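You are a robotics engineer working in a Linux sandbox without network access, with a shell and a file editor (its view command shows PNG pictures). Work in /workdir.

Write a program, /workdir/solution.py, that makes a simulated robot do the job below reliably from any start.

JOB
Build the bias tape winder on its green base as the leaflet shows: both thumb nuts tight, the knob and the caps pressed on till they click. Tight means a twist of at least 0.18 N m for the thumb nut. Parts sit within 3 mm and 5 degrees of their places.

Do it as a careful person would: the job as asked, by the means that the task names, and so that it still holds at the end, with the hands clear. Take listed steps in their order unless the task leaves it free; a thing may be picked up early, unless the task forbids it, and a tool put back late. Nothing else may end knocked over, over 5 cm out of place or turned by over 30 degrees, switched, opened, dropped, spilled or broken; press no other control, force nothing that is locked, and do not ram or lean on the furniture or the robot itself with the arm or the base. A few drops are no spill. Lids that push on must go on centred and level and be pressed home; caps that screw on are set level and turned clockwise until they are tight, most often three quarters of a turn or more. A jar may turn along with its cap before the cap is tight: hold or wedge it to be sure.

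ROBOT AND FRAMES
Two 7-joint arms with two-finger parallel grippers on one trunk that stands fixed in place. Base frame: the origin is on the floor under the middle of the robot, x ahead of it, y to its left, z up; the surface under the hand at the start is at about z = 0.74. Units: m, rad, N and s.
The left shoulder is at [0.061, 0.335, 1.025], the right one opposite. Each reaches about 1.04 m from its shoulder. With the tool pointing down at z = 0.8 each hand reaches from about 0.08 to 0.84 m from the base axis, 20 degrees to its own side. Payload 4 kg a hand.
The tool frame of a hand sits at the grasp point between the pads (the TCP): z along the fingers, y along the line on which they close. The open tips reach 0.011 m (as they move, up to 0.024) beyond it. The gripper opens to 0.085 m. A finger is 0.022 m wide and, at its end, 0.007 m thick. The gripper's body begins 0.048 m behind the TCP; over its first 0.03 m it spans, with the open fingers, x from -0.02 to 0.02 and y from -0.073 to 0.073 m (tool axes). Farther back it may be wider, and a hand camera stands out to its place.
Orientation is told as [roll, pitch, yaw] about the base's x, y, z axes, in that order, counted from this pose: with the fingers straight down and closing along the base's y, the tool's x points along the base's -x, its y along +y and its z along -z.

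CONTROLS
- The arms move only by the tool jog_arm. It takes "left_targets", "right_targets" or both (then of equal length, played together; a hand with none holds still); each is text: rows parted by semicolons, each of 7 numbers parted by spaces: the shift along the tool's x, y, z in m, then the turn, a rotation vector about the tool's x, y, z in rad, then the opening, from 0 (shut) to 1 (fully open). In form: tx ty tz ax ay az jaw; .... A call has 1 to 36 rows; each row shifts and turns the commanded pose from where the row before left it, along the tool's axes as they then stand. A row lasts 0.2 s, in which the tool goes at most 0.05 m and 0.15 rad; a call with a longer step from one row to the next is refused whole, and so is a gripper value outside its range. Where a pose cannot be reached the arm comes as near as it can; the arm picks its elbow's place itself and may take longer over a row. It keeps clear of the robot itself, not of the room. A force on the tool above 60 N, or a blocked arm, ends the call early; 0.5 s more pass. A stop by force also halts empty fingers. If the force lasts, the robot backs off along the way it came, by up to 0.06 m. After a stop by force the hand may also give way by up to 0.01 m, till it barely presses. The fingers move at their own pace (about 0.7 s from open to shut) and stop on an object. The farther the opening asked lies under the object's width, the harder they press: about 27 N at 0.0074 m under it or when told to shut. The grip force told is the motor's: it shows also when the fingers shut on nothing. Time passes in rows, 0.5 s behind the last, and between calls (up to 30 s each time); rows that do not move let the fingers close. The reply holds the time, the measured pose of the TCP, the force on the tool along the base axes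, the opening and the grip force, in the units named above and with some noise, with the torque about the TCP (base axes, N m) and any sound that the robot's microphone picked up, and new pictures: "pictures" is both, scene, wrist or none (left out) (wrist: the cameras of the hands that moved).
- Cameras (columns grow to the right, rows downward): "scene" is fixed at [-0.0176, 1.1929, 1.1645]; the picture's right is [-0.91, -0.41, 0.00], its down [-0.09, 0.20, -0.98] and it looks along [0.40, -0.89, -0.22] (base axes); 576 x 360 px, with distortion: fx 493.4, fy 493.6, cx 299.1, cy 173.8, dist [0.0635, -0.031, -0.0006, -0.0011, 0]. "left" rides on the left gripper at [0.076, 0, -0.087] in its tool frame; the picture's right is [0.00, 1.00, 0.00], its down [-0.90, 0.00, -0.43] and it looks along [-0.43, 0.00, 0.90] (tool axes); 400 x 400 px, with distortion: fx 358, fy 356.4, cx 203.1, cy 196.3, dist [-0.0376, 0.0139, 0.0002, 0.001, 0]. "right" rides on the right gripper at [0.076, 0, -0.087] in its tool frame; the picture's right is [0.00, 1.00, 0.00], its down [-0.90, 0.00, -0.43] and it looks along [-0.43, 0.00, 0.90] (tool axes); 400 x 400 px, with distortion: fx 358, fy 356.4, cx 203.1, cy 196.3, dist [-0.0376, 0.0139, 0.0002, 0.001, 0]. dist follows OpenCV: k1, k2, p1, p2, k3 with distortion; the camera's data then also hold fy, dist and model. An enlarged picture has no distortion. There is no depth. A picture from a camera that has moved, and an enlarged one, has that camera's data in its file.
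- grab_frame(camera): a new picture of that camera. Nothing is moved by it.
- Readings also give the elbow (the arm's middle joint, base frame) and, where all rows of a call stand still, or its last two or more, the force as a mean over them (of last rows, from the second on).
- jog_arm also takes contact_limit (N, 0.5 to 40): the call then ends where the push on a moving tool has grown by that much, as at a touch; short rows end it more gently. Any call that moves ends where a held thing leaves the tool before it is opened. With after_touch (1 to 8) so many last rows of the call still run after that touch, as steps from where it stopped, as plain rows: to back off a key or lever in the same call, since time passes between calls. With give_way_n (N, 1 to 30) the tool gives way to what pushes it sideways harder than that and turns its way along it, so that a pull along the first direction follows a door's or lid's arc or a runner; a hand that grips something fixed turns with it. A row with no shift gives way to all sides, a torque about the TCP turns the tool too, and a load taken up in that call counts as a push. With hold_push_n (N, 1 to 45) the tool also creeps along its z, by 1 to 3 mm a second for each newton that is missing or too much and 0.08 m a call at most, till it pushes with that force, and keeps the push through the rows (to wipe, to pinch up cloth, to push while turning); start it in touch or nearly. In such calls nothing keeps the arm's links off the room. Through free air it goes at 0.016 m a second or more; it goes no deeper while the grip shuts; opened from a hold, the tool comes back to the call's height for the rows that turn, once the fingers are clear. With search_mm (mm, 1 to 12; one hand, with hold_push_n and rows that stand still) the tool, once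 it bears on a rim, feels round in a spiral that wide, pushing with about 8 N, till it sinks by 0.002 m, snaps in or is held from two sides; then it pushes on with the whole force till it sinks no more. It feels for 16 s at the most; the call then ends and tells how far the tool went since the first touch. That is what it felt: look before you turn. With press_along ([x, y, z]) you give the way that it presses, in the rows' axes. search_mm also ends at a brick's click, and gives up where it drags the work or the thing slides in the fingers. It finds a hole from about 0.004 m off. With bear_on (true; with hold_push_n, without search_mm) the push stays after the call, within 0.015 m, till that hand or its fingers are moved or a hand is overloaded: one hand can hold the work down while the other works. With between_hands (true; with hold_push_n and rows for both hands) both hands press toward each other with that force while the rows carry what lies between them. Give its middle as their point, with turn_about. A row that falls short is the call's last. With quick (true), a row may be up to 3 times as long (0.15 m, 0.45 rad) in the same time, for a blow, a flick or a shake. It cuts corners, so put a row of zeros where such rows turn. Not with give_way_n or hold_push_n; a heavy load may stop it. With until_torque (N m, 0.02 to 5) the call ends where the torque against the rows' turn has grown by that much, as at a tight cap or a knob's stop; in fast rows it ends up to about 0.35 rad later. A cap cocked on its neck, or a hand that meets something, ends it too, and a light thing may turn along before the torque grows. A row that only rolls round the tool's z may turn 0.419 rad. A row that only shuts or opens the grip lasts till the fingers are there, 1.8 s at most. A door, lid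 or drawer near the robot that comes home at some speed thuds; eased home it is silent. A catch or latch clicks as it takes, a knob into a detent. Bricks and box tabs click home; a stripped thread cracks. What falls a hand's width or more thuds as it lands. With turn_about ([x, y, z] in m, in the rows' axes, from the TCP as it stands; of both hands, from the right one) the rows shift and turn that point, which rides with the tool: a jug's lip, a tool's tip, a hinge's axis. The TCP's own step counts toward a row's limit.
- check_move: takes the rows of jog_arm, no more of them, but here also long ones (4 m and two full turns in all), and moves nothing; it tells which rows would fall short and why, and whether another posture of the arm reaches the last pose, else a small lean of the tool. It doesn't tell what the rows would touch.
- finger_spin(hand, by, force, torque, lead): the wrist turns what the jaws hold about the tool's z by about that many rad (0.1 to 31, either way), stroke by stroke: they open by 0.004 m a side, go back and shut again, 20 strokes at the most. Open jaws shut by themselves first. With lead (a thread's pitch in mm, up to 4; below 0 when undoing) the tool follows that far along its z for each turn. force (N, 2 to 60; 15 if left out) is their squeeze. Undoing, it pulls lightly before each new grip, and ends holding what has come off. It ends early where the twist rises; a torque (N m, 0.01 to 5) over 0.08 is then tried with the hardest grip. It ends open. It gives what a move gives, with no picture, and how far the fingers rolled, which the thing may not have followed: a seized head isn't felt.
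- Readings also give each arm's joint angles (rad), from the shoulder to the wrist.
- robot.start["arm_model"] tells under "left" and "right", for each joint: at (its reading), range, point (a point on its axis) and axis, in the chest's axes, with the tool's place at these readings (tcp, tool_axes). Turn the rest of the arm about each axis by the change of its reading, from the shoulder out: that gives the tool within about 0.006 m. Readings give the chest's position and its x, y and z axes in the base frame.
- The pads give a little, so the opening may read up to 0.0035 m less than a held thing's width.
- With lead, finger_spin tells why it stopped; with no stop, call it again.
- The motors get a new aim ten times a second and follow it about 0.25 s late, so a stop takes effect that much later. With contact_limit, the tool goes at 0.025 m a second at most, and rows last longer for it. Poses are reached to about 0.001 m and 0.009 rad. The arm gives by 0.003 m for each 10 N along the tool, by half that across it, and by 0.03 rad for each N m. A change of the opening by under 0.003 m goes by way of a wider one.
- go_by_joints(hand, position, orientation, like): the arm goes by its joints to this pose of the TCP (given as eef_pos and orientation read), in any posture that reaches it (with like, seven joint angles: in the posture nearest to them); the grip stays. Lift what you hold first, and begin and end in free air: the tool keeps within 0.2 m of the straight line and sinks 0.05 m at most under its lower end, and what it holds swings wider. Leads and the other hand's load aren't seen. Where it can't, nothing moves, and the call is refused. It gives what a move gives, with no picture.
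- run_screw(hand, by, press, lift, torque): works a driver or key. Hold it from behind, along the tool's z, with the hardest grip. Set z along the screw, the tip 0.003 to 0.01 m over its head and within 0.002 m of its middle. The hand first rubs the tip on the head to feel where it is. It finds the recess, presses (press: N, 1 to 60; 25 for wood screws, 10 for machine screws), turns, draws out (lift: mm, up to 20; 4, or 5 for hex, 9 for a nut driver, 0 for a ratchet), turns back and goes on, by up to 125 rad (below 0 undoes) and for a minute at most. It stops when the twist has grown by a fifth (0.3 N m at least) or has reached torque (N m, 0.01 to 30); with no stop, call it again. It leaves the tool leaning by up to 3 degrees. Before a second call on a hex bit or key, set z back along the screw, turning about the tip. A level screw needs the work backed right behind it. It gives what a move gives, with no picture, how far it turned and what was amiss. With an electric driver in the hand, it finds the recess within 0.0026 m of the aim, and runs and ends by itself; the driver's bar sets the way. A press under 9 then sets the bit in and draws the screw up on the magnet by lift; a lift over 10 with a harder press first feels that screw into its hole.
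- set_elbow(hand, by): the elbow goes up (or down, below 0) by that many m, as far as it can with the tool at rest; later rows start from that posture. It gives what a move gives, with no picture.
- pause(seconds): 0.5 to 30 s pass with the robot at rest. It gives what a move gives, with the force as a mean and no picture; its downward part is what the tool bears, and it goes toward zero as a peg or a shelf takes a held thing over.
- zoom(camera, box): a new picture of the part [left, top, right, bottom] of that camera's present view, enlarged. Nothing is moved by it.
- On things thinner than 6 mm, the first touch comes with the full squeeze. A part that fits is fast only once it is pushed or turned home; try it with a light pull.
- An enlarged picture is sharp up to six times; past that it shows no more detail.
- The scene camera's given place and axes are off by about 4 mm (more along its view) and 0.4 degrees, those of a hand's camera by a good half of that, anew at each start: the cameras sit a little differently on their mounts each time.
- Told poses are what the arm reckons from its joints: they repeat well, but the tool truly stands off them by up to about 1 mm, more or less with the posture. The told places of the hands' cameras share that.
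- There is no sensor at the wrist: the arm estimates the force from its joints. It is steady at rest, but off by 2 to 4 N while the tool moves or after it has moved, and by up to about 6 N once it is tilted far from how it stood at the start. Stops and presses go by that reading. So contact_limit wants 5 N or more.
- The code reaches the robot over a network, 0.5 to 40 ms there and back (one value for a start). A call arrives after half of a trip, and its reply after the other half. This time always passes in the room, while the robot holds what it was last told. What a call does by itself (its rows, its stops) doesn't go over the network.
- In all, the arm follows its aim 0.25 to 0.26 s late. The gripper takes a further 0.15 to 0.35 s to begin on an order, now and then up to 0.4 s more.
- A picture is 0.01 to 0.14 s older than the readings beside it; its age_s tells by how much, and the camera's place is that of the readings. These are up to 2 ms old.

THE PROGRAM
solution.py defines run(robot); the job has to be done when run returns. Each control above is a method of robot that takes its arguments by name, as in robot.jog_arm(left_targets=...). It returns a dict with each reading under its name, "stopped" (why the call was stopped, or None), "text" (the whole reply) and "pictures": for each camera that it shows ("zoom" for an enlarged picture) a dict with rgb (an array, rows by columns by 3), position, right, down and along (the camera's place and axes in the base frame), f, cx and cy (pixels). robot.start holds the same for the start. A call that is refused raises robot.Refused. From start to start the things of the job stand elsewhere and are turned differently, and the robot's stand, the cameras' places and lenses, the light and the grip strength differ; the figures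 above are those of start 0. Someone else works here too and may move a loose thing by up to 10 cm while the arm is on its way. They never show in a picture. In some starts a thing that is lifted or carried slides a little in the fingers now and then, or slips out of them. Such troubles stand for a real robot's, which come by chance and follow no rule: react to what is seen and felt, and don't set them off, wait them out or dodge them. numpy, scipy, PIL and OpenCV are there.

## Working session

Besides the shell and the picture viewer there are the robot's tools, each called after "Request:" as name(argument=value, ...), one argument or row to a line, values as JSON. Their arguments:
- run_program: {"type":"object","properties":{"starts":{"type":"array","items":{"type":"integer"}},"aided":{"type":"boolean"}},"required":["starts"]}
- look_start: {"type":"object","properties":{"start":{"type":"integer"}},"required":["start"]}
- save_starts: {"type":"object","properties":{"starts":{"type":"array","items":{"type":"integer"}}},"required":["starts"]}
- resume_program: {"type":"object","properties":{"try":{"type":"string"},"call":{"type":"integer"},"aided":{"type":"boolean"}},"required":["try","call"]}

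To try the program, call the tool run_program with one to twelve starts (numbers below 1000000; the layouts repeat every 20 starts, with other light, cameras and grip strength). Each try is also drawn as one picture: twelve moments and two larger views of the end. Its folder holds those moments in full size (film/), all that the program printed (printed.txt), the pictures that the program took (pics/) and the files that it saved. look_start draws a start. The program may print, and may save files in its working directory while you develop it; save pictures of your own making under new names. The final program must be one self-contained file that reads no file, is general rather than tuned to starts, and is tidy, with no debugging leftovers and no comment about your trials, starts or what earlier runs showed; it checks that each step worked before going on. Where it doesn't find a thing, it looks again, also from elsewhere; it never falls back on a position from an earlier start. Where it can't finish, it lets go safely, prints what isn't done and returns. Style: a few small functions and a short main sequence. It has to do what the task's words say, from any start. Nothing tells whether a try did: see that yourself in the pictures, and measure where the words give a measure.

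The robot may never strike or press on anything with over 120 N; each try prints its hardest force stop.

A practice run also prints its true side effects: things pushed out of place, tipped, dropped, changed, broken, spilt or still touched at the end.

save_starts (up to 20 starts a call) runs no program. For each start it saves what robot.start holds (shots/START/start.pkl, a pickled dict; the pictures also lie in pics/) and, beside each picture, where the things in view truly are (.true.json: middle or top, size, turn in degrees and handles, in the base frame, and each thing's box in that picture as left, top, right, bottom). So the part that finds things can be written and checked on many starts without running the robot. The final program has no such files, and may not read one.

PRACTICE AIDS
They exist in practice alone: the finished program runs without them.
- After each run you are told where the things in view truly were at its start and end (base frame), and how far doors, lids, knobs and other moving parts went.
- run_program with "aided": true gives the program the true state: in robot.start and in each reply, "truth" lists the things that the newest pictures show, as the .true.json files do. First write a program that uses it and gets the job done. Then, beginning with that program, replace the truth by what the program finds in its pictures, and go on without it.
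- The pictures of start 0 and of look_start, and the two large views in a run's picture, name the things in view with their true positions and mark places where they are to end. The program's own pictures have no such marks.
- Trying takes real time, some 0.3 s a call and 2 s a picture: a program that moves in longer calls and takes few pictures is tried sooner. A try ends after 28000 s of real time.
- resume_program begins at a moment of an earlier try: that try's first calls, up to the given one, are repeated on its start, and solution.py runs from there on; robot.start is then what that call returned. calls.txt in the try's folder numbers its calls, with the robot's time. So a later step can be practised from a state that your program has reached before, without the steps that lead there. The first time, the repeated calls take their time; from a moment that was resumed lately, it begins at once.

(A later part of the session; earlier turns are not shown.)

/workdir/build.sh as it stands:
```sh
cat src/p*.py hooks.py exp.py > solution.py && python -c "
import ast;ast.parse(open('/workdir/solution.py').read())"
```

```bash
cd /workdir && cat src/p5* src/p6*
```

```text
# ---------------------------------------------------------------- arms
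# A hand's pose has its z up along the fingers and its x away from the camera.

FULL_GAP = 0.085
TRAVEL_Z = 0.935
TO_TOOL = np.array([-1, 1, -1, -1, 1, -1])
UPPER_ARM, FOREARM, WRIST = 0.421, 0.314, (0, 0, 0.31)
EASY_JOINTS = np.array([(-2, 2), (0, 1.9), (-1, 1), (0.35, 2.42), (-1.9, 1.9), (0.15, 1.98), (-2.75, 2.75)])
STILL = np.zeros(6)


def tip_depth(gap):
    """How far the fingertips reach beyond the TCP."""
    return 0.024 - 0.013 * (max(gap, 0) / FULL_GAP) ** 2.2


def finger_boxes(gap):
    """The limits in x, y and z (mm) of boxes round the fingers."""
    inner, tip = gap / 2 / MM, -tip_depth(gap) / MM
    return [((-width, width), np.sort(side * (inner + np.array(across))), tip + np.array(up)) for side in (-1, 1)
            for width, across, up in ((11.5, (0, 8), (-0.5, 38)), (12, (3, 16), (14, 40)), (19, (5, 32), (34, 75)))]


class Arm:
    """One arm, with the pose that it was last told to take (aim) and its last readings."""

    def __init__(self, robot, name):
        self.robot, self.name, self.side = robot, name, 1 if name == "left" else -1
        self.shoulder = np.array([0.061, 0.335 * self.side, 1.025])
        self.sounds = []
        self.note(robot.start)
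        self.lose_aim()
        self.opening = min(self.gap, FULL_GAP)
        self.lens = lens = (robot.start["pictures"].get(name) or robot.grab_frame(camera=name)["pictures"][name])
        axes = Rotation.from_matrix(np.c_[lens["right"], lens["down"], lens["along"]])
        self.camera, self.mount = inv(self.pose) @ pose(*lens["position"], *axes.as_euler("xyz")), np.eye(4)
        self.park = self.from_polar(0.42, 0.55 * self.side, 1.03, 0, 0, 0)
        self.kit = None    # the pose of the base as this arm measures it
        self.held = None   # the pose of a part in the hand

    @property
    def parked(self):
        return apart(self.pose, self.park) < 0.02

    def note(self, reply):
        self.reply = reply
        self.pose = pose(*reply[f"{self.name}_eef_pos"], *reply[f"{self.name}_orientation"])
        self.gap = reply[f"{self.name}_finger_gap"]
        self.force = np.array(reply[f"{self.name}_force"])
        self.joints = np.array(reply[f"{self.name}_joint angles"])
        self.sounds += re.findall(r"\w+", " ".join(re.findall("heard:(.*)", reply["text"])))
        return reply

    def lose_aim(self):
        self.aim, self.rests = self.pose, 0

    def track_aim(self):
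        """At rest in free air the pose scatters round the aim, so its running mean tells the aim."""
        self.rests = min(self.rests + 1, 5) if apart(self.pose, self.aim) < 2.5 * MM else 1
        self.aim = nudged(self.aim, (self.pose - self.aim)[:3, 3] / self.rests,
                          turn_of(self.pose @ inv(self.aim)) / self.rests)

    def posture(self, hand):
        """The joint angles for a pose of the hand, with the elbow on top."""
        x, y, z = apply(hand, WRIST) - self.shoulder
        bend = np.arccos(np.clip((x * x + y * y + z * z - UPPER_ARM ** 2 - FOREARM ** 2) / (2 * UPPER_ARM * FOREARM), -1, 1))
        lift = np.arctan2(np.hypot(x, y), z) - np.arctan2(FOREARM * np.sin(bend), UPPER_ARM + FOREARM * np.cos(bend))
        bearing = np.arctan2(y, x)
        wrist = inv(pose(pitch=lift + bend, yaw=bearing)) @ hand @ pose(roll=np.pi)
        return np.array([-self.side * bearing, lift, 0, bend, self.side * np.arctan2(wrist[1, 2], wrist[0, 2]),
                         tilt_of(wrist), self.side * np.arctan2(wrist[2, 1], -wrist[2, 0])])

    def strain(self, hand):
        """Near 0 for an easy pose, over 1 for one that is out of reach."""
        return np.sum(((self.posture(hand) - EASY_JOINTS.mean(1)) / np.ptp(EASY_JOINTS, axis=1) * 2) ** 8)

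    def easiest(self, hands):
        """Of poses listed by their lean, the one that is easy to reach with little lean."""
        return hands[min(hands, key=lambda lean: self.strain(aloft(hands[lean])) + 3 * abs(lean))]

    def polar(self, hand):
        """The wrist's radius and bearing from the shoulder; the hand's height, roll, pitch and turn from mid-range."""
        x, y, _ = apply(hand, WRIST) - self.shoulder
        roll, pitch, yaw = Rotation.from_matrix(hand[:3, :3]).as_euler("xyz")
        return np.array([np.hypot(x, y), np.arctan2(y, x), hand[2, 3], roll, pitch, wrapped(yaw - np.arctan2(y, x) - np.pi)])

    def from_polar(self, radius, bearing, z, roll, pitch, twist):
        hand = pose(roll=roll, pitch=pitch, yaw=twist + bearing + np.pi)
        x, y, _ = self.shoulder - apply(hand, WRIST)
        return nudged(hand, (x + radius * np.cos(bearing), y + radius * np.sin(bearing), z))

    def arc(self, source, target, step, turn=0.14):
        """The poses, a row apart, on an arc round the shoulder from the source to the target."""
        start, end = self.polar(source), self.polar(target)
        change = end - start
        angle = norm(change[3:5]) + abs(change[1] + change[5])
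        length = norm([change[0], change[1] * max(start[0], end[0]), change[2]])
        length += norm(WRIST) * (norm(change[3:5]) + abs(change[1] + change[5]) * max(norm(start[3:5]), norm(end[3:5])))
        return [self.from_polar(*p) for p in np.linspace(start, end, int(max(length / step, angle / turn)) + 2)[1:]]

    def rows(self, targets, step):
        way = [self.aim]
        for target in targets:
            way += self.arc(way[-1], target, step)
        moves = [inv(a) @ b for a, b in zip(way, way[1:])]
        return [np.r_[move[:3, 3], turn_of(move)] * TO_TOOL for move in moves]

    def jog(self, rows, **options):
        """Plays rows; tells whether they ran to their end."""
        for first in range(0, len(rows), 36):
            text = "; ".join(" ".join(f"{value:.6f}" for value in (*row, self.opening / FULL_GAP))
                             for row in rows[first:first + 36])
            reply = self.note(self.robot.jog_arm(**{f"{self.name}_targets": text}, **options))
            if reply["stopped"] or "out of reach" in reply["text"]:
                self.lose_aim()
                if self.held is not None and "left the tool" in reply["text"]:
                    raise Lost(f"a part has slipped out of the {self.name} hand")
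                return False
        return True

    def move(self, *targets, step=0.045, rest=0, **options):
        """Moves through the targets; tells whether nothing stopped the hand."""
        done = self.jog(self.rows(targets, step) + [STILL] * rest, **options)
        if done:
            self.aim = targets[-1]
            if rest > 1:
                self.track_aim()
        return done

    def sink(self, z, force):
        """Goes slowly down to the height z, for as long as the force gets the hand any farther."""
        before = np.inf
        while z + 1.5 * MM < self.pose[2, 3] < before - 1.5 * MM:
            before, start, rests = self.pose[2, 3], self.aim, self.rests
            if not self.move(at_height(start, z), step=0.002, contact_limit=force) and "row's line" in self.reply["text"]:
                self.aim, self.rests = at_height(start, self.pose[2, 3]), min(rests, 1)

    def unwind(self, hand):
        """Goes by the joints to a pose in free air, into the posture with the elbow on top."""
        self.note(self.robot.go_by_joints(hand=self.name, position=hand[:3, 3].tolist(), like=self.posture(hand).tolist(),
                                          orientation=Rotation.from_matrix(hand[:3, :3]).as_euler("xyz").tolist()))
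        self.lose_aim()

    def travel(self, hand, gap=None):
        """Goes up to the travelling height, across, and down to the pose; the fingers go to gap on the way."""
        if self.aim[2, 3] < TRAVEL_Z - MM:
            self.expect(self.move(aloft(self.aim), step=0.035))
        self.opening = self.opening if gap is None else gap
        arrived = self.move(aloft(hand))
        self.expect(not self.reply["stopped"])
        if not arrived or np.abs(self.joints - self.posture(aloft(hand)))[:5].max() > 1.7:
            self.unwind(aloft(hand, TRAVEL_Z + 0.03))
        self.expect(self.move(hand, step=0.03, rest=2))

    def expect(self, arrived):
        if not arrived:
            raise Trouble(f"the {self.name} hand was stopped on its way")

    def set_opening(self, gap):
        self.opening = np.clip(gap, 0, FULL_GAP)
        self.jog([STILL] * 2)

    def look(self, point=None, radius=1.0, screens=()):
        """An enlarged picture of the ball round point, or the whole picture."""
        lens, corner, half = self.lens, (0, 0), 200
        if point is not None:
            x, y, z = apply(inv(self.pose @ self.camera @ self.mount), point)
            half = int(np.clip(radius * lens["f"] / z, 50, 200))
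            corner = np.clip(np.array([x, y]) / z * lens["f"] + (lens["cx"], lens["cy"]) - half, 0, 400 - 2 * half)
        left, top = map(int, corner)
        reply = self.robot.zoom(camera=self.name, box=[left, top, left + 2 * half, top + 2 * half])
        fingers = Shape(*[block(*box) for box in finger_boxes(self.gap)])
        return View(reply["pictures"]["zoom"], self.pose @ self.camera, self.mount, [(fingers, self.pose), *screens])


def aloft(hand, z=TRAVEL_Z):
    return at_height(hand, max(z, hand[2, 3]))


# ---------------------------------------------------------------- choosing grips

PALM = 0.048          # from the TCP
FINGER_ROOM = 0.011   # how much wider than a part the fingers open
BODY_BOXES = [((-21, 21), (-45, 45), (48, 80)), ((-40, 40), (-45, 45), (78, 150)), ((-70, 70), (-70, 70), (150, 360)),
              ((-98, -20), (-22, 22), (68, 150))]
BODY_CORNERS = np.array([corner for box in BODY_BOXES for corner in product(*box)]) * MM


@dataclass
class Plan:
    cost: float
    arm: Arm
    part: Thing
    width: float
    grip: np.ndarray      # the pose of the hand in the part's axes
    goal: np.ndarray      # the pose of the part in the base's axes
    drop: float           # how far over the goal the part is let go


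def every_way(count=24):
    return [pose(yaw=way * TURN / count) for way in range(count)]


def top_grips(kind, leans=(0, -0.2, 0.2, -0.4, 0.4, 0.6)):
    """The cost, the width and the pose of the hand in the part's axes for each way to hold it from above."""
    for handle, lean in product(kind.handles, leans):
        tips = pose(handle.x * MM, 0, (handle.tip + 11 * abs(np.sin(lean))) * MM)
        hand = pose(pitch=lean) @ pose(z=tip_depth(handle.width * MM))
        for way in every_way(handle.ways):
            yield handle.cost + 4 * abs(lean), handle.width * MM, tips @ way @ hand


def side_grips(kind):
    """Likewise for the ways to hold it by its waist, from any side."""
    handle = kind.handles[-1]
    waist = pose(handle.x * MM, 0, handle.waist * MM)
    for lean, across in product(np.arange(-2.8, 2.85, 0.1), (-6, -3, 0, 3, 6)) if handle.waist else ():
        hand = pose(pitch=lean) @ pose(across * MM, 0, tip_depth(handle.width * MM) - 3 * MM)
        for way in every_way():
            yield 2 + abs(across) / 6, handle.width * MM, waist @ way @ hand


def hand_boxes(gap):
    return np.array(finger_boxes(gap) + BODY_BOXES) * MM


def room(boxes, place, cloud):
    """How far the boxes, in this pose, keep from the cloud of points."""
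    local = apply(inv(place), cloud)
    local = local[np.all(np.abs(local) < np.abs(boxes).max((0, 2)) + 0.03, axis=1)][:, None]
    return np.maximum(boxes[..., 0] - local, local - boxes[..., 1]).max(2).min(initial=1)


def effort_among(things):
    """A function that tells how hard it is for an arm to have its hand in a pose among the things."""
    clouds, known = [thing.cloud for thing in things], {}

    def effort(arm, hand, gap):
        strain = max(arm.strain(hand), arm.strain(aloft(hand)))
        if strain > 1.2 or apply(hand, WRIST)[0] < 0.2:
            return np.inf
        key = (hand.round(4) + 0).tobytes(), gap
        if key not in known:
            over_table = apply(hand, BODY_CORNERS)[:, 2].min() - TABLE_Z - 0.012
            rooms = np.array([over_table] + [room(hand_boxes(gap), hand, cloud) for cloud in clouds])
            known[key] = 3 * np.exp(-rooms / (3 * MM)).sum()
        return strain + known[key] + 0.1 * arm.parked

    return effort


def overhang(kind, place, grip, width):
    """How far the fingertips reach below the part; infinite where the hand would lie too flat."""
    hand = place @ grip
    if hand[2, 2] < 0.3 or abs(hand[2, 1]) > 0.25:
        return np.inf
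    tips = apply(hand, list(product((-0.011, 0.011), (-width / 2, width / 2), [-tip_depth(width)])))
    return max(0, apply(place, kind.shape.corners)[:, 2].min() - tips[:, 2].min() + 0.9 * MM)


def best_plan(arms, things, part, grips, goals, pin=0.0):
    """The easiest way for one hand to take the part to one of the goals, or None.

    The palm has to stay over a pin that stands so high in the goal.
    """
    effort = effort_among([thing for thing in things if thing is not part])
    picks = [(cost + effort(arm, part.place @ grip, width + FINGER_ROOM), arm, width, grip)
             for cost, width, grip in grips if not overhang(part.kind, part.place, grip, width) for arm in arms]
    limit, best = 9, None
    for cost, arm, width, grip in sorted(picks, key=lambda pick: pick[0]):
        for goal in goals if cost < limit else ():
            below = overhang(part.kind, goal, grip, width)
            if below < 8 * MM:
                drop = max(below, pin + 4 * MM - (goal @ grip - goal)[2, 3] - PALM)
                hand = raised(things[0].place @ goal @ grip, drop)
                twist = abs(arm.polar(hand) - arm.polar(part.place @ grip))[5]
                total = cost + effort(arm, hand, width + FINGER_ROOM) + below / (3 * MM) + twist / 20
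                if total < limit:
                    limit, best = total, Plan(total, arm, part, width, grip, goal, drop)
    return best


def plan_to_seat(arms, things, part, seat, goal):
    pin = 0 if seat.kind is PLATE else (seat.gates[0] - seat.foot) * MM
    goals = [goal @ way for way in every_way(part.kind.symmetry or 24)]
    return best_plan(arms, things, part, top_grips(part.kind), goals, pin)


def free_spots(things, part):
    """Spots on the table with room for the part, in the base's axes: the roomy and near ones first."""
    back = inv(things[0].place)
    cloud = apply(back, np.concatenate([thing.cloud for thing in things if thing is not part]))[:, :2]
    spots = [(x, y) for x in np.arange(-0.35, 0.36, 0.05) for y in (-0.115, -0.06, 0, 0.06, 0.115, 0.16)
             if abs(x) > 0.17 or abs(y) > 0.1]
    rooms = {spot: norm(cloud - spot, axis=1).min() - part.kind.shape.radius for spot in spots}
    return sorted((spot for spot in spots if rooms[spot] > 0.012),
                  key=lambda spot: norm(apply(back, part.middle)[:2] - spot) - 5 * min(rooms[spot], 0.04))


def plan_detour(arms, things, part):
    """A way to stand the part on a free spot, or else to lay it there so that it can be stood up next."""
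    kind, spots = part.kind, free_spots(things, part)
    grips = [*top_grips(kind, (0, -0.3, 0.3, 0.6, 0.8)), *side_grips(kind)]
    laid = [pose(roll=np.radians(tilt), yaw=yaw) @ way for tilt in kind.topples[:1]
            for yaw in np.linspace(-np.pi, 0, 5) for way in every_way(kind.symmetry or 24)]
    for turns, some in product((every_way(), laid), (spots[:2], spots[2:14:3])):
        goals = [set_on(kind.shape, pose(*spot) @ turn @ pose(*-kind.shape.middle), TABLE_Z - BASE_Z)
                 for spot in some for turn in turns]
        plan = best_plan(arms, things, part, grips, goals)
        if plan:
            return plan
    raise Trouble(f"no hand can get at the {kind.name}")
```

```bash
cd /workdir && cat src/p7*
```

```text
# ---------------------------------------------------------------- looking round

OVERVIEW = [(-0.07, 0.08), (-0.07, 0.33), (0.16, 0.33), (0.14, 0.08)]  # from the base, each arm to its own side


class Bench:
    """The arms and the things on the table, the base first."""

    def __init__(self, robot):
        self.arms = [Arm(robot, "left"), Arm(robot, "right")]
        self.things = []
        self.examined = []  # the parts that have been looked for closely, each where it was expected

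    @property
    def kit(self):
        return self.things[0].place

    def loose(self, kind):
        return [thing for thing in self.things if thing.kind is kind and not thing.seat]

    def mounted(self, kind):
        return next(thing for thing in self.things if thing.kind is kind and thing.seat)

    def arm_near(self, y):
        return self.arms[int(y < 0)]

    def screens(self, part):
        """The things that may stand in front of the part in a picture."""
        return [(thing.kind.shape, thing.place) for thing in self.things
                if thing is not part and thing.kind not in (LEAFLET, FURNITURE)
                and norm(thing.middle - part.middle) < thing.kind.shape.radius + part.kind.shape.radius + 0.03]

    def travel(self, arm, hand, gap=None):
        """Takes a hand to a pose, with the other one out of the way."""
        for other in self.arms:
            if other is not arm and not other.parked:
                other.travel(other.park)
        arm.travel(hand, gap)


def overview(bench, arm, x, y):
    """A picture of the table round a point, from high up."""
    hands = {lean: pose(x, y, TABLE_Z, yaw=arm.side * np.pi / 2) @ pose(roll=lean) @ pose(z=0.25, pitch=0.25)
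             for lean in np.arange(-0.5, 0.51, 0.05)}
    bench.travel(arm, arm.easiest(hands), FULL_GAP)
    return arm.look()


def close_view(bench, part, twist):
    """An enlarged picture of where the part is thought to be, with the wrist turned so far."""
    x, y, _ = part.middle
    arm = bench.arm_near(y)
    bearing = arm.polar(pose(x, y))[1]
    hands = {lean: aloft(pose(x, y, TABLE_Z, 0, lean, bearing + np.pi) @ pose(z=0.16, yaw=twist), TABLE_Z + 0.16)
             for lean in np.arange(-0.2, 0.61, 0.05)}
    bench.travel(arm, arm.easiest(hands), FULL_GAP)
    return arm.look(part.middle, part.kind.shape.radius + 0.03, bench.screens(part))


def find_base(bench):
    for arm in bench.arms:
        arm.unwind(arm.park)
    for x, y in product((0.48, 0.62, 0.36), (0.05, -0.2, 0.25)):
        view = overview(bench, bench.arm_near(y), x, y)
        agreement, place = max(spot(view, BASE, tinted(view, BASE), BASE_Z), key=lambda pair: pair[0], default=(0, None))
        if agreement > 0.35:
            bench.things += [Thing(BASE, place), Thing(FURNITURE, place)]
            return
    raise Trouble("the base is not to be seen")


def survey(bench):
    """Looks over the table with both cameras, checks their mounts against the base and finds the parts."""
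    x, y, z = bench.kit[:3, 3]
    views = []
    for arm in bench.arms:
        high, low = [overview(bench, arm, x + dx, y + dy * arm.side) for dx, dy in OVERVIEW], []
        for yaw in (0, np.pi):
            bench.travel(arm, pose(x, y, z + 0.16, yaw=yaw + 0.25 * arm.side))
            low.append(arm.look())
        arm.mount, arm.kit = fit_mount([high[0], high[-1], *low], BASE.shape, bench.kit)
        for view in high + low:
            view.camera = view.told @ arm.mount
        if min(view.agreement(BASE.shape, arm.kit) for view in low) < 0.3:
            raise Trouble(f"the pictures of the {arm.name} camera do not agree on the base")
        bench.things[0].place = arm.kit
        views += high
    identify(views, bench.kit, bench.things)
    for seat in SEATS:
        if missing(seat.kind, bench.things):
            look_for(bench, seat.kind, bench.kit[:2, 3])


def examine(bench, part):
    """Looks from three sides for a part near where it is expected; adds it to the things if it is there."""
    if sum(other.kind is part.kind and norm(other.middle - part.middle) < 0.015 for other in bench.examined) > 1:
        return False
    bench.examined.append(part)
    views = [close_view(bench, part, twist) for twist in (-2, 0, 2)]
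    found = Thing(part.kind, locate(views, part))
    agreements = [view.agreement(part.kind.shape, found.place) for view in views]
    there = np.mean(agreements) > 0.38 and min(agreements) > 0.2 and not clashes(found, bench.things)
    if there:
        bench.things.append(found)
    return there


def look_for(bench, kind, near):
    """Looks for a missing part, first round a point and then all over the table."""
    kit, things = bench.kit, bench.things
    grid = [kit[:2, 3] + step for step in product((-0.11, 0.04, 0.19), (-0.38, -0.22, -0.05, 0.05, 0.22, 0.38))]
    for x, y in [near, *sorted(grid, key=lambda point: norm(point - near))]:
        view = overview(bench, bench.arm_near(y), x, y)
        masks = [mask for known in (things, things[1:]) for mask in tinted(view, kind, unexplained(view, kit, known))]
        found = spot(view, kind, masks + [stray_edges(view, kit, things)], topples=kind.topples)
        tried = []
        for agreement, place in sorted(found, key=lambda pair: -pair[0]):
            part = Thing(kind, place)
            if agreement > 0.2 and len(tried) < 3 and not clashes(part, tried):
                tried.append(part)
                if examine(bench, part):
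                    return
    raise Trouble(f"a {kind.name} is not to be found")


def find_again(bench, part):
    bench.things.remove(part)
    if not examine(bench, part):
        look_for(bench, part.kind, part.middle[:2])


def inspect(bench, arm, part, reach, heights=(0,), leeway=ON_LEVEL):
    """Brings the part's pose up to date from a close picture; tells whether the picture shows it."""
    kind = part.kind
    view = arm.look(part.middle + (0, 0, np.mean(heights)), kind.shape.radius + reach + np.ptp(heights) / 3,
                    bench.screens(part))
    guesses = [raised(spun, height) for height in heights
               for spun in (spins(kind, part.place) if kind.symmetry > 1 and len(heights) == 1 else [part.place])]
    place = in_phase(view, kind, fit([view], kind.shape, search(view, kind.shape, guesses, reach), leeway))
    shows = view.agreement(kind.shape, place) > 0.33
    if shows:
        part.place = place
    return shows


def reach_over(bench, part, height, gap):
    """Takes the handier arm's fingertips to a height over the top of a mounted part, and returns that arm."""
    effort = effort_among([thing for thing in bench.things if thing is not part])
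    x, y, z = part.place[:3, 3] + (0, 0, part.kind.shape.high[2] + tip_depth(gap))
    ways = [(arm, pose(x, y, z, yaw=yaw_of(arm.aim) + turn), abs(turn) / 20)
            for arm in bench.arms for turn in np.arange(-6, 6) * TURN / 12]
    arm, hand, _ = min(ways, key=lambda way: effort(way[0], way[1], gap) + way[2])
    bench.travel(arm, raised(hand, height), gap)
    return arm


# ---------------------------------------------------------------- handling parts

TOUCH = 9          # N
LIFT = 0.05        # clears every loose part, wherever it has been put
CLEARANCE = 0.015
NUDGES = [(0, 0), (0, 0), (1.5, 0), (-1.5, 0), (0, 1.5), (0, -1.5), (3, 0), (-3, 0)]  # mm


def approach(bench, plan):
    """Takes the open hand over the part; tells whether the part lies as the plan has it."""
    part, expected = plan.part, plan.part.place
    bench.travel(plan.arm, raised(part.place @ plan.grip, LIFT), plan.width + FINGER_ROOM)
    if not inspect(bench, plan.arm, part, 8 * MM):
        raise Lost(f"the {part.kind.name} is not where it was")
    return apart(part.place, expected) < 5 * MM and norm(turn_of(inv(expected) @ part.place)) < 0.12


def grasp(plan):
    arm, part = plan.arm, plan.part
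    hand = part.place @ plan.grip
    arm.move(raised(hand, LIFT - 5 * MM), hand, step=0.005, rest=1, contact_limit=TOUCH)
    if apart(arm.pose, hand) > 3 * MM:
        raise Lost(f"the fingers met something at the {part.kind.name}")
    arm.set_opening(plan.width - part.kind.squeeze * MM)
    if abs(arm.gap - plan.width) > 4 * MM:
        raise Lost(f"the fingers missed the {part.kind.name}")
    arm.held = inv(arm.pose) @ part.place
    arm.held[1, 3] = inv(plan.grip)[1, 3]


def carry(bench, plan, place):
    """Takes the held part to a pose, rising as far as the things on the way demand."""
    arm, shape, hand = plan.arm, plan.part.kind.shape, place @ plan.grip
    cloud = np.concatenate([thing.cloud for thing in bench.things if thing is not plan.part])
    box, way = np.c_[shape.low, shape.high][None], [raised(arm.aim, LIFT)]
    for stage in arm.arc(way[0], at_height(hand, way[0][2, 3]), 0.029, 0.13):
        stage = at_height(stage, way[-1][2, 3])
        while stage[2, 3] < 0.98 and min(room(box, stage @ arm.held, cloud), room(hand_boxes(arm.gap), stage, cloud)) < CLEARANCE:
            stage = raised(stage, 4 * MM)
        way += [at_height(way[-1], stage[2, 3]), stage] if stage[2, 3] > way[-1][2, 3] + MM else [stage]
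    if max(map(arm.strain, way)) > 2 or not arm.move(*way, hand, step=0.03, rest=2):
        arm.travel(hand)


def check_hold(arm, kind):
    """Brings the pose of the part in the hand up to date from a picture."""
    place = arm.pose @ arm.held
    view = arm.look(apply(place, kind.shape.middle), kind.shape.radius + 8 * MM)
    place = search(view, kind.shape, [raised(place, slide) for slide in np.arange(-12, 8, 0.8) * MM], 0.8 * MM)
    place = fit([view], kind.shape, place, IN_HAND, FROM_AFAR, arm.pose)
    if view.agreement(kind.shape, place) < 0.3:
        raise Trouble(f"the {kind.name} does not sit in the fingers as it should")
    arm.held = inv(arm.pose) @ place


def hand_for(arm, kind, goal):
    """The pose of the hand that puts the held part at the goal."""
    if not kind.symmetry:
        goal = goal @ pose(yaw=yaw_of(inv(goal) @ arm.aim @ arm.held))
    return goal @ inv(arm.held)


def pass_gate(arm, kind, goal, gate, end):
    """Threads the held part over a pin that ends at the height gate over the goal, and on down to the height end."""
    for x, y in NUDGES:
        check_hold(arm, kind)
        hand = hand_for(arm, kind, nudged(goal, apply(pose(yaw=yaw_of(arm.aim)), (x * MM, y * MM, 0))))
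        arm.move(raised(hand, gate + 5 * MM), step=0.004, rest=2)
        arm.sink(hand[2, 3] + end, TOUCH)
        if arm.pose[2, 3] - hand[2, 3] < gate - 4 * MM:
            return
        arm.move(raised(arm.aim, 12 * MM), step=0.004, rest=2)
    raise Trouble(f"the {kind.name} does not go on")


def let_go(arm):
    arm.held = None
    arm.set_opening(arm.gap + FINGER_ROOM)
    arm.move(raised(arm.aim, 0.04), step=0.015, rest=2)


def insert(bench, plan, seat):
    """Puts the held part on its pin, and looks how far down it has gone."""
    arm, goal = plan.arm, plan.arm.kit @ plan.goal
    gates = (np.array(seat.gates) - seat.foot) * MM
    carry(bench, plan, raised(goal, gates[0] + CLEARANCE))
    for gate, end in zip(gates, [*gates[1:] + CLEARANCE, plan.drop]):
        pass_gate(arm, seat.kind, goal, gate, end)
    let_go(arm)
    plan.part.place = goal
    if not inspect(bench, arm, plan.part, 1 * MM, np.arange(0, gates[-1], MM)[:30], ON_PIN):
        raise Lost(f"the {seat.kind.name} does not show in its place")


def set_down(bench, plan, place):
    """Puts the held part down on the table; it has to be looked at anew after that."""
    carry(bench, plan, raised(place, CLEARANCE))
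    plan.arm.sink((place @ plan.grip)[2, 3], TOUCH)
    let_go(plan.arm)
    plan.part.place = place


def attempt(bench, plan, seat):
    """Takes a part to its seat, or to a free spot if the seat is None. Whatever happens, the bench knows where it ends."""
    arm, part = plan.arm, plan.part
    try:
        if not approach(bench, plan):
            return
        grasp(plan)
        try:
            if seat:
                return insert(bench, plan, seat)
            set_down(bench, plan, raised(arm.kit @ plan.goal, plan.drop))
        except Trouble as trouble:
            print(f"{trouble}; putting it back")
            set_down(bench, plan, part.place)
    except Lost as loss:
        print(f"{loss}; looking for it")
        if arm.held is not None:
            part.place = set_on(part.kind.shape, arm.pose @ arm.held, BASE_Z)
        let_go(arm)
    find_again(bench, part)


def goal_of(bench, seat):
    """The seat's pose in the base's axes, in step with the part that drives it."""
    if not seat.driver:
        return pose(*np.r_[seat.at, seat.foot] * MM)
    driver = bench.mounted(seat.driver)
    inspect(bench, reach_over(bench, driver, 0.02, FULL_GAP), driver, 1.5 * MM)
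    place = inv(bench.kit) @ driver.place
    x, y = np.array(seat.at) * MM if seat.at else apply(place, np.r_[CRANK_PIN, 0] * MM)[:2]
    ahead = wrapped(yaw_of(place) - driver.seat.yaw, TURN / driver.kind.symmetry)
    return pose(x, y, seat.foot * MM, yaw=seat.yaw + seat.ratio * ahead)


def sits(part, goal):
    """Whether the part is on its pin and all the way down; a nut only as far as its thread lets it."""
    error = inv(goal) @ part.place
    return norm(error[:2, 3]) < 3 * MM and error[2, 3] < (10 if part.kind is NUT else 5) * MM and tilt_of(error) < 0.1


def mount(bench, seat):
    """Puts a part on the seat and returns it; begins anew where a step fails."""
    for _ in range(10):
        goal, parts = goal_of(bench, seat), bench.loose(seat.kind)
        plans = [plan_to_seat(bench.arms, bench.things, part, seat, goal) for part in parts]
        if all(plans):
            attempt(bench, min(plans, key=lambda plan: plan.cost - 300 * plan.part.place[2, 3]), seat)
        else:
            attempt(bench, plan_detour(bench.arms, bench.things, parts[plans.index(None)]), None)
        for part in bench.loose(seat.kind):
            if sits(part, bench.kit @ goal):
                part.seat = seat
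                return part
    raise Trouble(f"the {seat.kind.name} could not be mounted")


# ---------------------------------------------------------------- fastening

LEAD = 1.25       # mm a turn
TIGHTEN = 0.3     # N m
STROKE = 4.8      # rad


def run_down(arm, nut, seat):
    """Spins the nut down its stud with a light grip, which slips once the nut bears."""
    way, width = max(0, (nut.place - seat)[2, 3]), NUT.handles[0].width * MM
    hand = nudged(arm.aim, (seat - arm.aim)[:3, 3] + (0, 0, way + 6 * MM + tip_depth(width)))
    hand = arm.from_polar(*arm.polar(hand)[:5], STROKE / 2)
    arm.move(raised(hand, 0.02), rest=2)
    arm.sink(hand[2, 3], TOUCH)
    descent = LEAD * MM * STROKE / TURN
    for _ in range(round(way / descent)):
        for arm.opening, row in ((width - 4 * MM, (0, 0, descent, 0, 0, STROKE)), (width + 8 * MM, (0, 0, 0, 0, 0, -STROKE))):
            if not arm.jog([STILL] + [np.array(row) / 12] * 12):
                return


def twist_home(arm):
    """Turns on with a hard grip; tells whether the twist rose as far as asked."""
    for _ in range(3):
        text = arm.note(arm.robot.finger_spin(hand=arm.name, by=6, force=50, torque=TIGHTEN, lead=LEAD))["text"]
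        arm.lose_aim()
        if "torque asked for" in text or any(float(twist) > TIGHTEN for twist in re.findall(r"about ([\d.]+) N m", text)):
            return True
    return False


def tighten(bench, nut):
    """Turns the nut till it feels tight and is seen to lie on the plate."""
    for _ in range(3):
        arm = reach_over(bench, nut, 0.015, NUT.handles[0].width * MM + FINGER_ROOM)
        seat = arm.kit @ goal_of(bench, nut.seat)
        run_down(arm, nut, seat)
        tight = twist_home(arm)
        let_go(arm)
        nut.place = seat
        if inspect(bench, arm, nut, 1 * MM, np.arange(10) * MM, ON_PIN) and tight and apart(nut.place, seat) < 2.5 * MM:
            return
    raise Trouble("a thumb nut does not get tight")


def press_home(bench, last):
    """Presses the knob and the caps with shut fingers, the one put on last first, till each has clicked in."""
    parts = [last] + [thing for thing in bench.things if thing.seat and thing.kind in (KNOB, CAP) and thing is not last]
    for force, part in product((20, 30, 40), parts):
        arm = reach_over(bench, part, 0.008, 0)
        above = arm.aim
        arm.move(raised(above, -0.007))
        arm.jog([STILL] * 6, hold_push_n=force)
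        arm.lose_aim()
        arm.move(raised(above, 0.025), step=0.015, rest=2)
        if sum(hand.sounds.count("snap") - hand.sounds.count("pop") for hand in bench.arms) >= len(parts):
            return
    raise Trouble(f"the {last.kind.name} did not click in")


# ---------------------------------------------------------------- the job

def withdraw(bench):
    """Lets go of what the hands hold, as low as they can, and takes them out of the way."""
    for arm in bench.arms:
        try:
            if arm.held is not None:
                arm.sink(TABLE_Z, TOUCH)
                let_go(arm)
            arm.travel(arm.park)
        except (Trouble, Lost, arm.robot.Refused) as trouble:
            print(trouble)


def run(robot):
    bench, done = Bench(robot), 0
    try:
        find_base(bench)
        survey(bench)
        for seat in SEATS:
            part = mount(bench, seat)
            if seat.kind is NUT:
                tighten(bench, part)
            if seat.kind in (KNOB, CAP):
                press_home(bench, part)
            done += 1
        print("the winder is built")
    except (Trouble, robot.Refused) as trouble:
        print(f"giving up: {trouble}")
        print("not done:", ", ".join(seat.kind.name for seat in SEATS[done:]))
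    withdraw(bench)
```

```bash
cd /workdir && cp exp.py exp_drop.py && : > exp.py && sh build.sh && tail -5 solution.py && df -h . | tail -1 && du -sh runs
```

```text
                if seat.kind in (KNOB,CAP): press_home(b,part)
        else: _run(robot)
        AFTER(BENCH[0])
    except Exception: log(traceback.format_exc()); _print(traceback.format_exc()[-500:])
    finally: pickle.dump(LOG,open('log.pkl','wb')); pickle.dump(STATES,open('states.pkl','wb'))
/dev/vda        252G  2.6G   79G   4% /
1014M	runs
```

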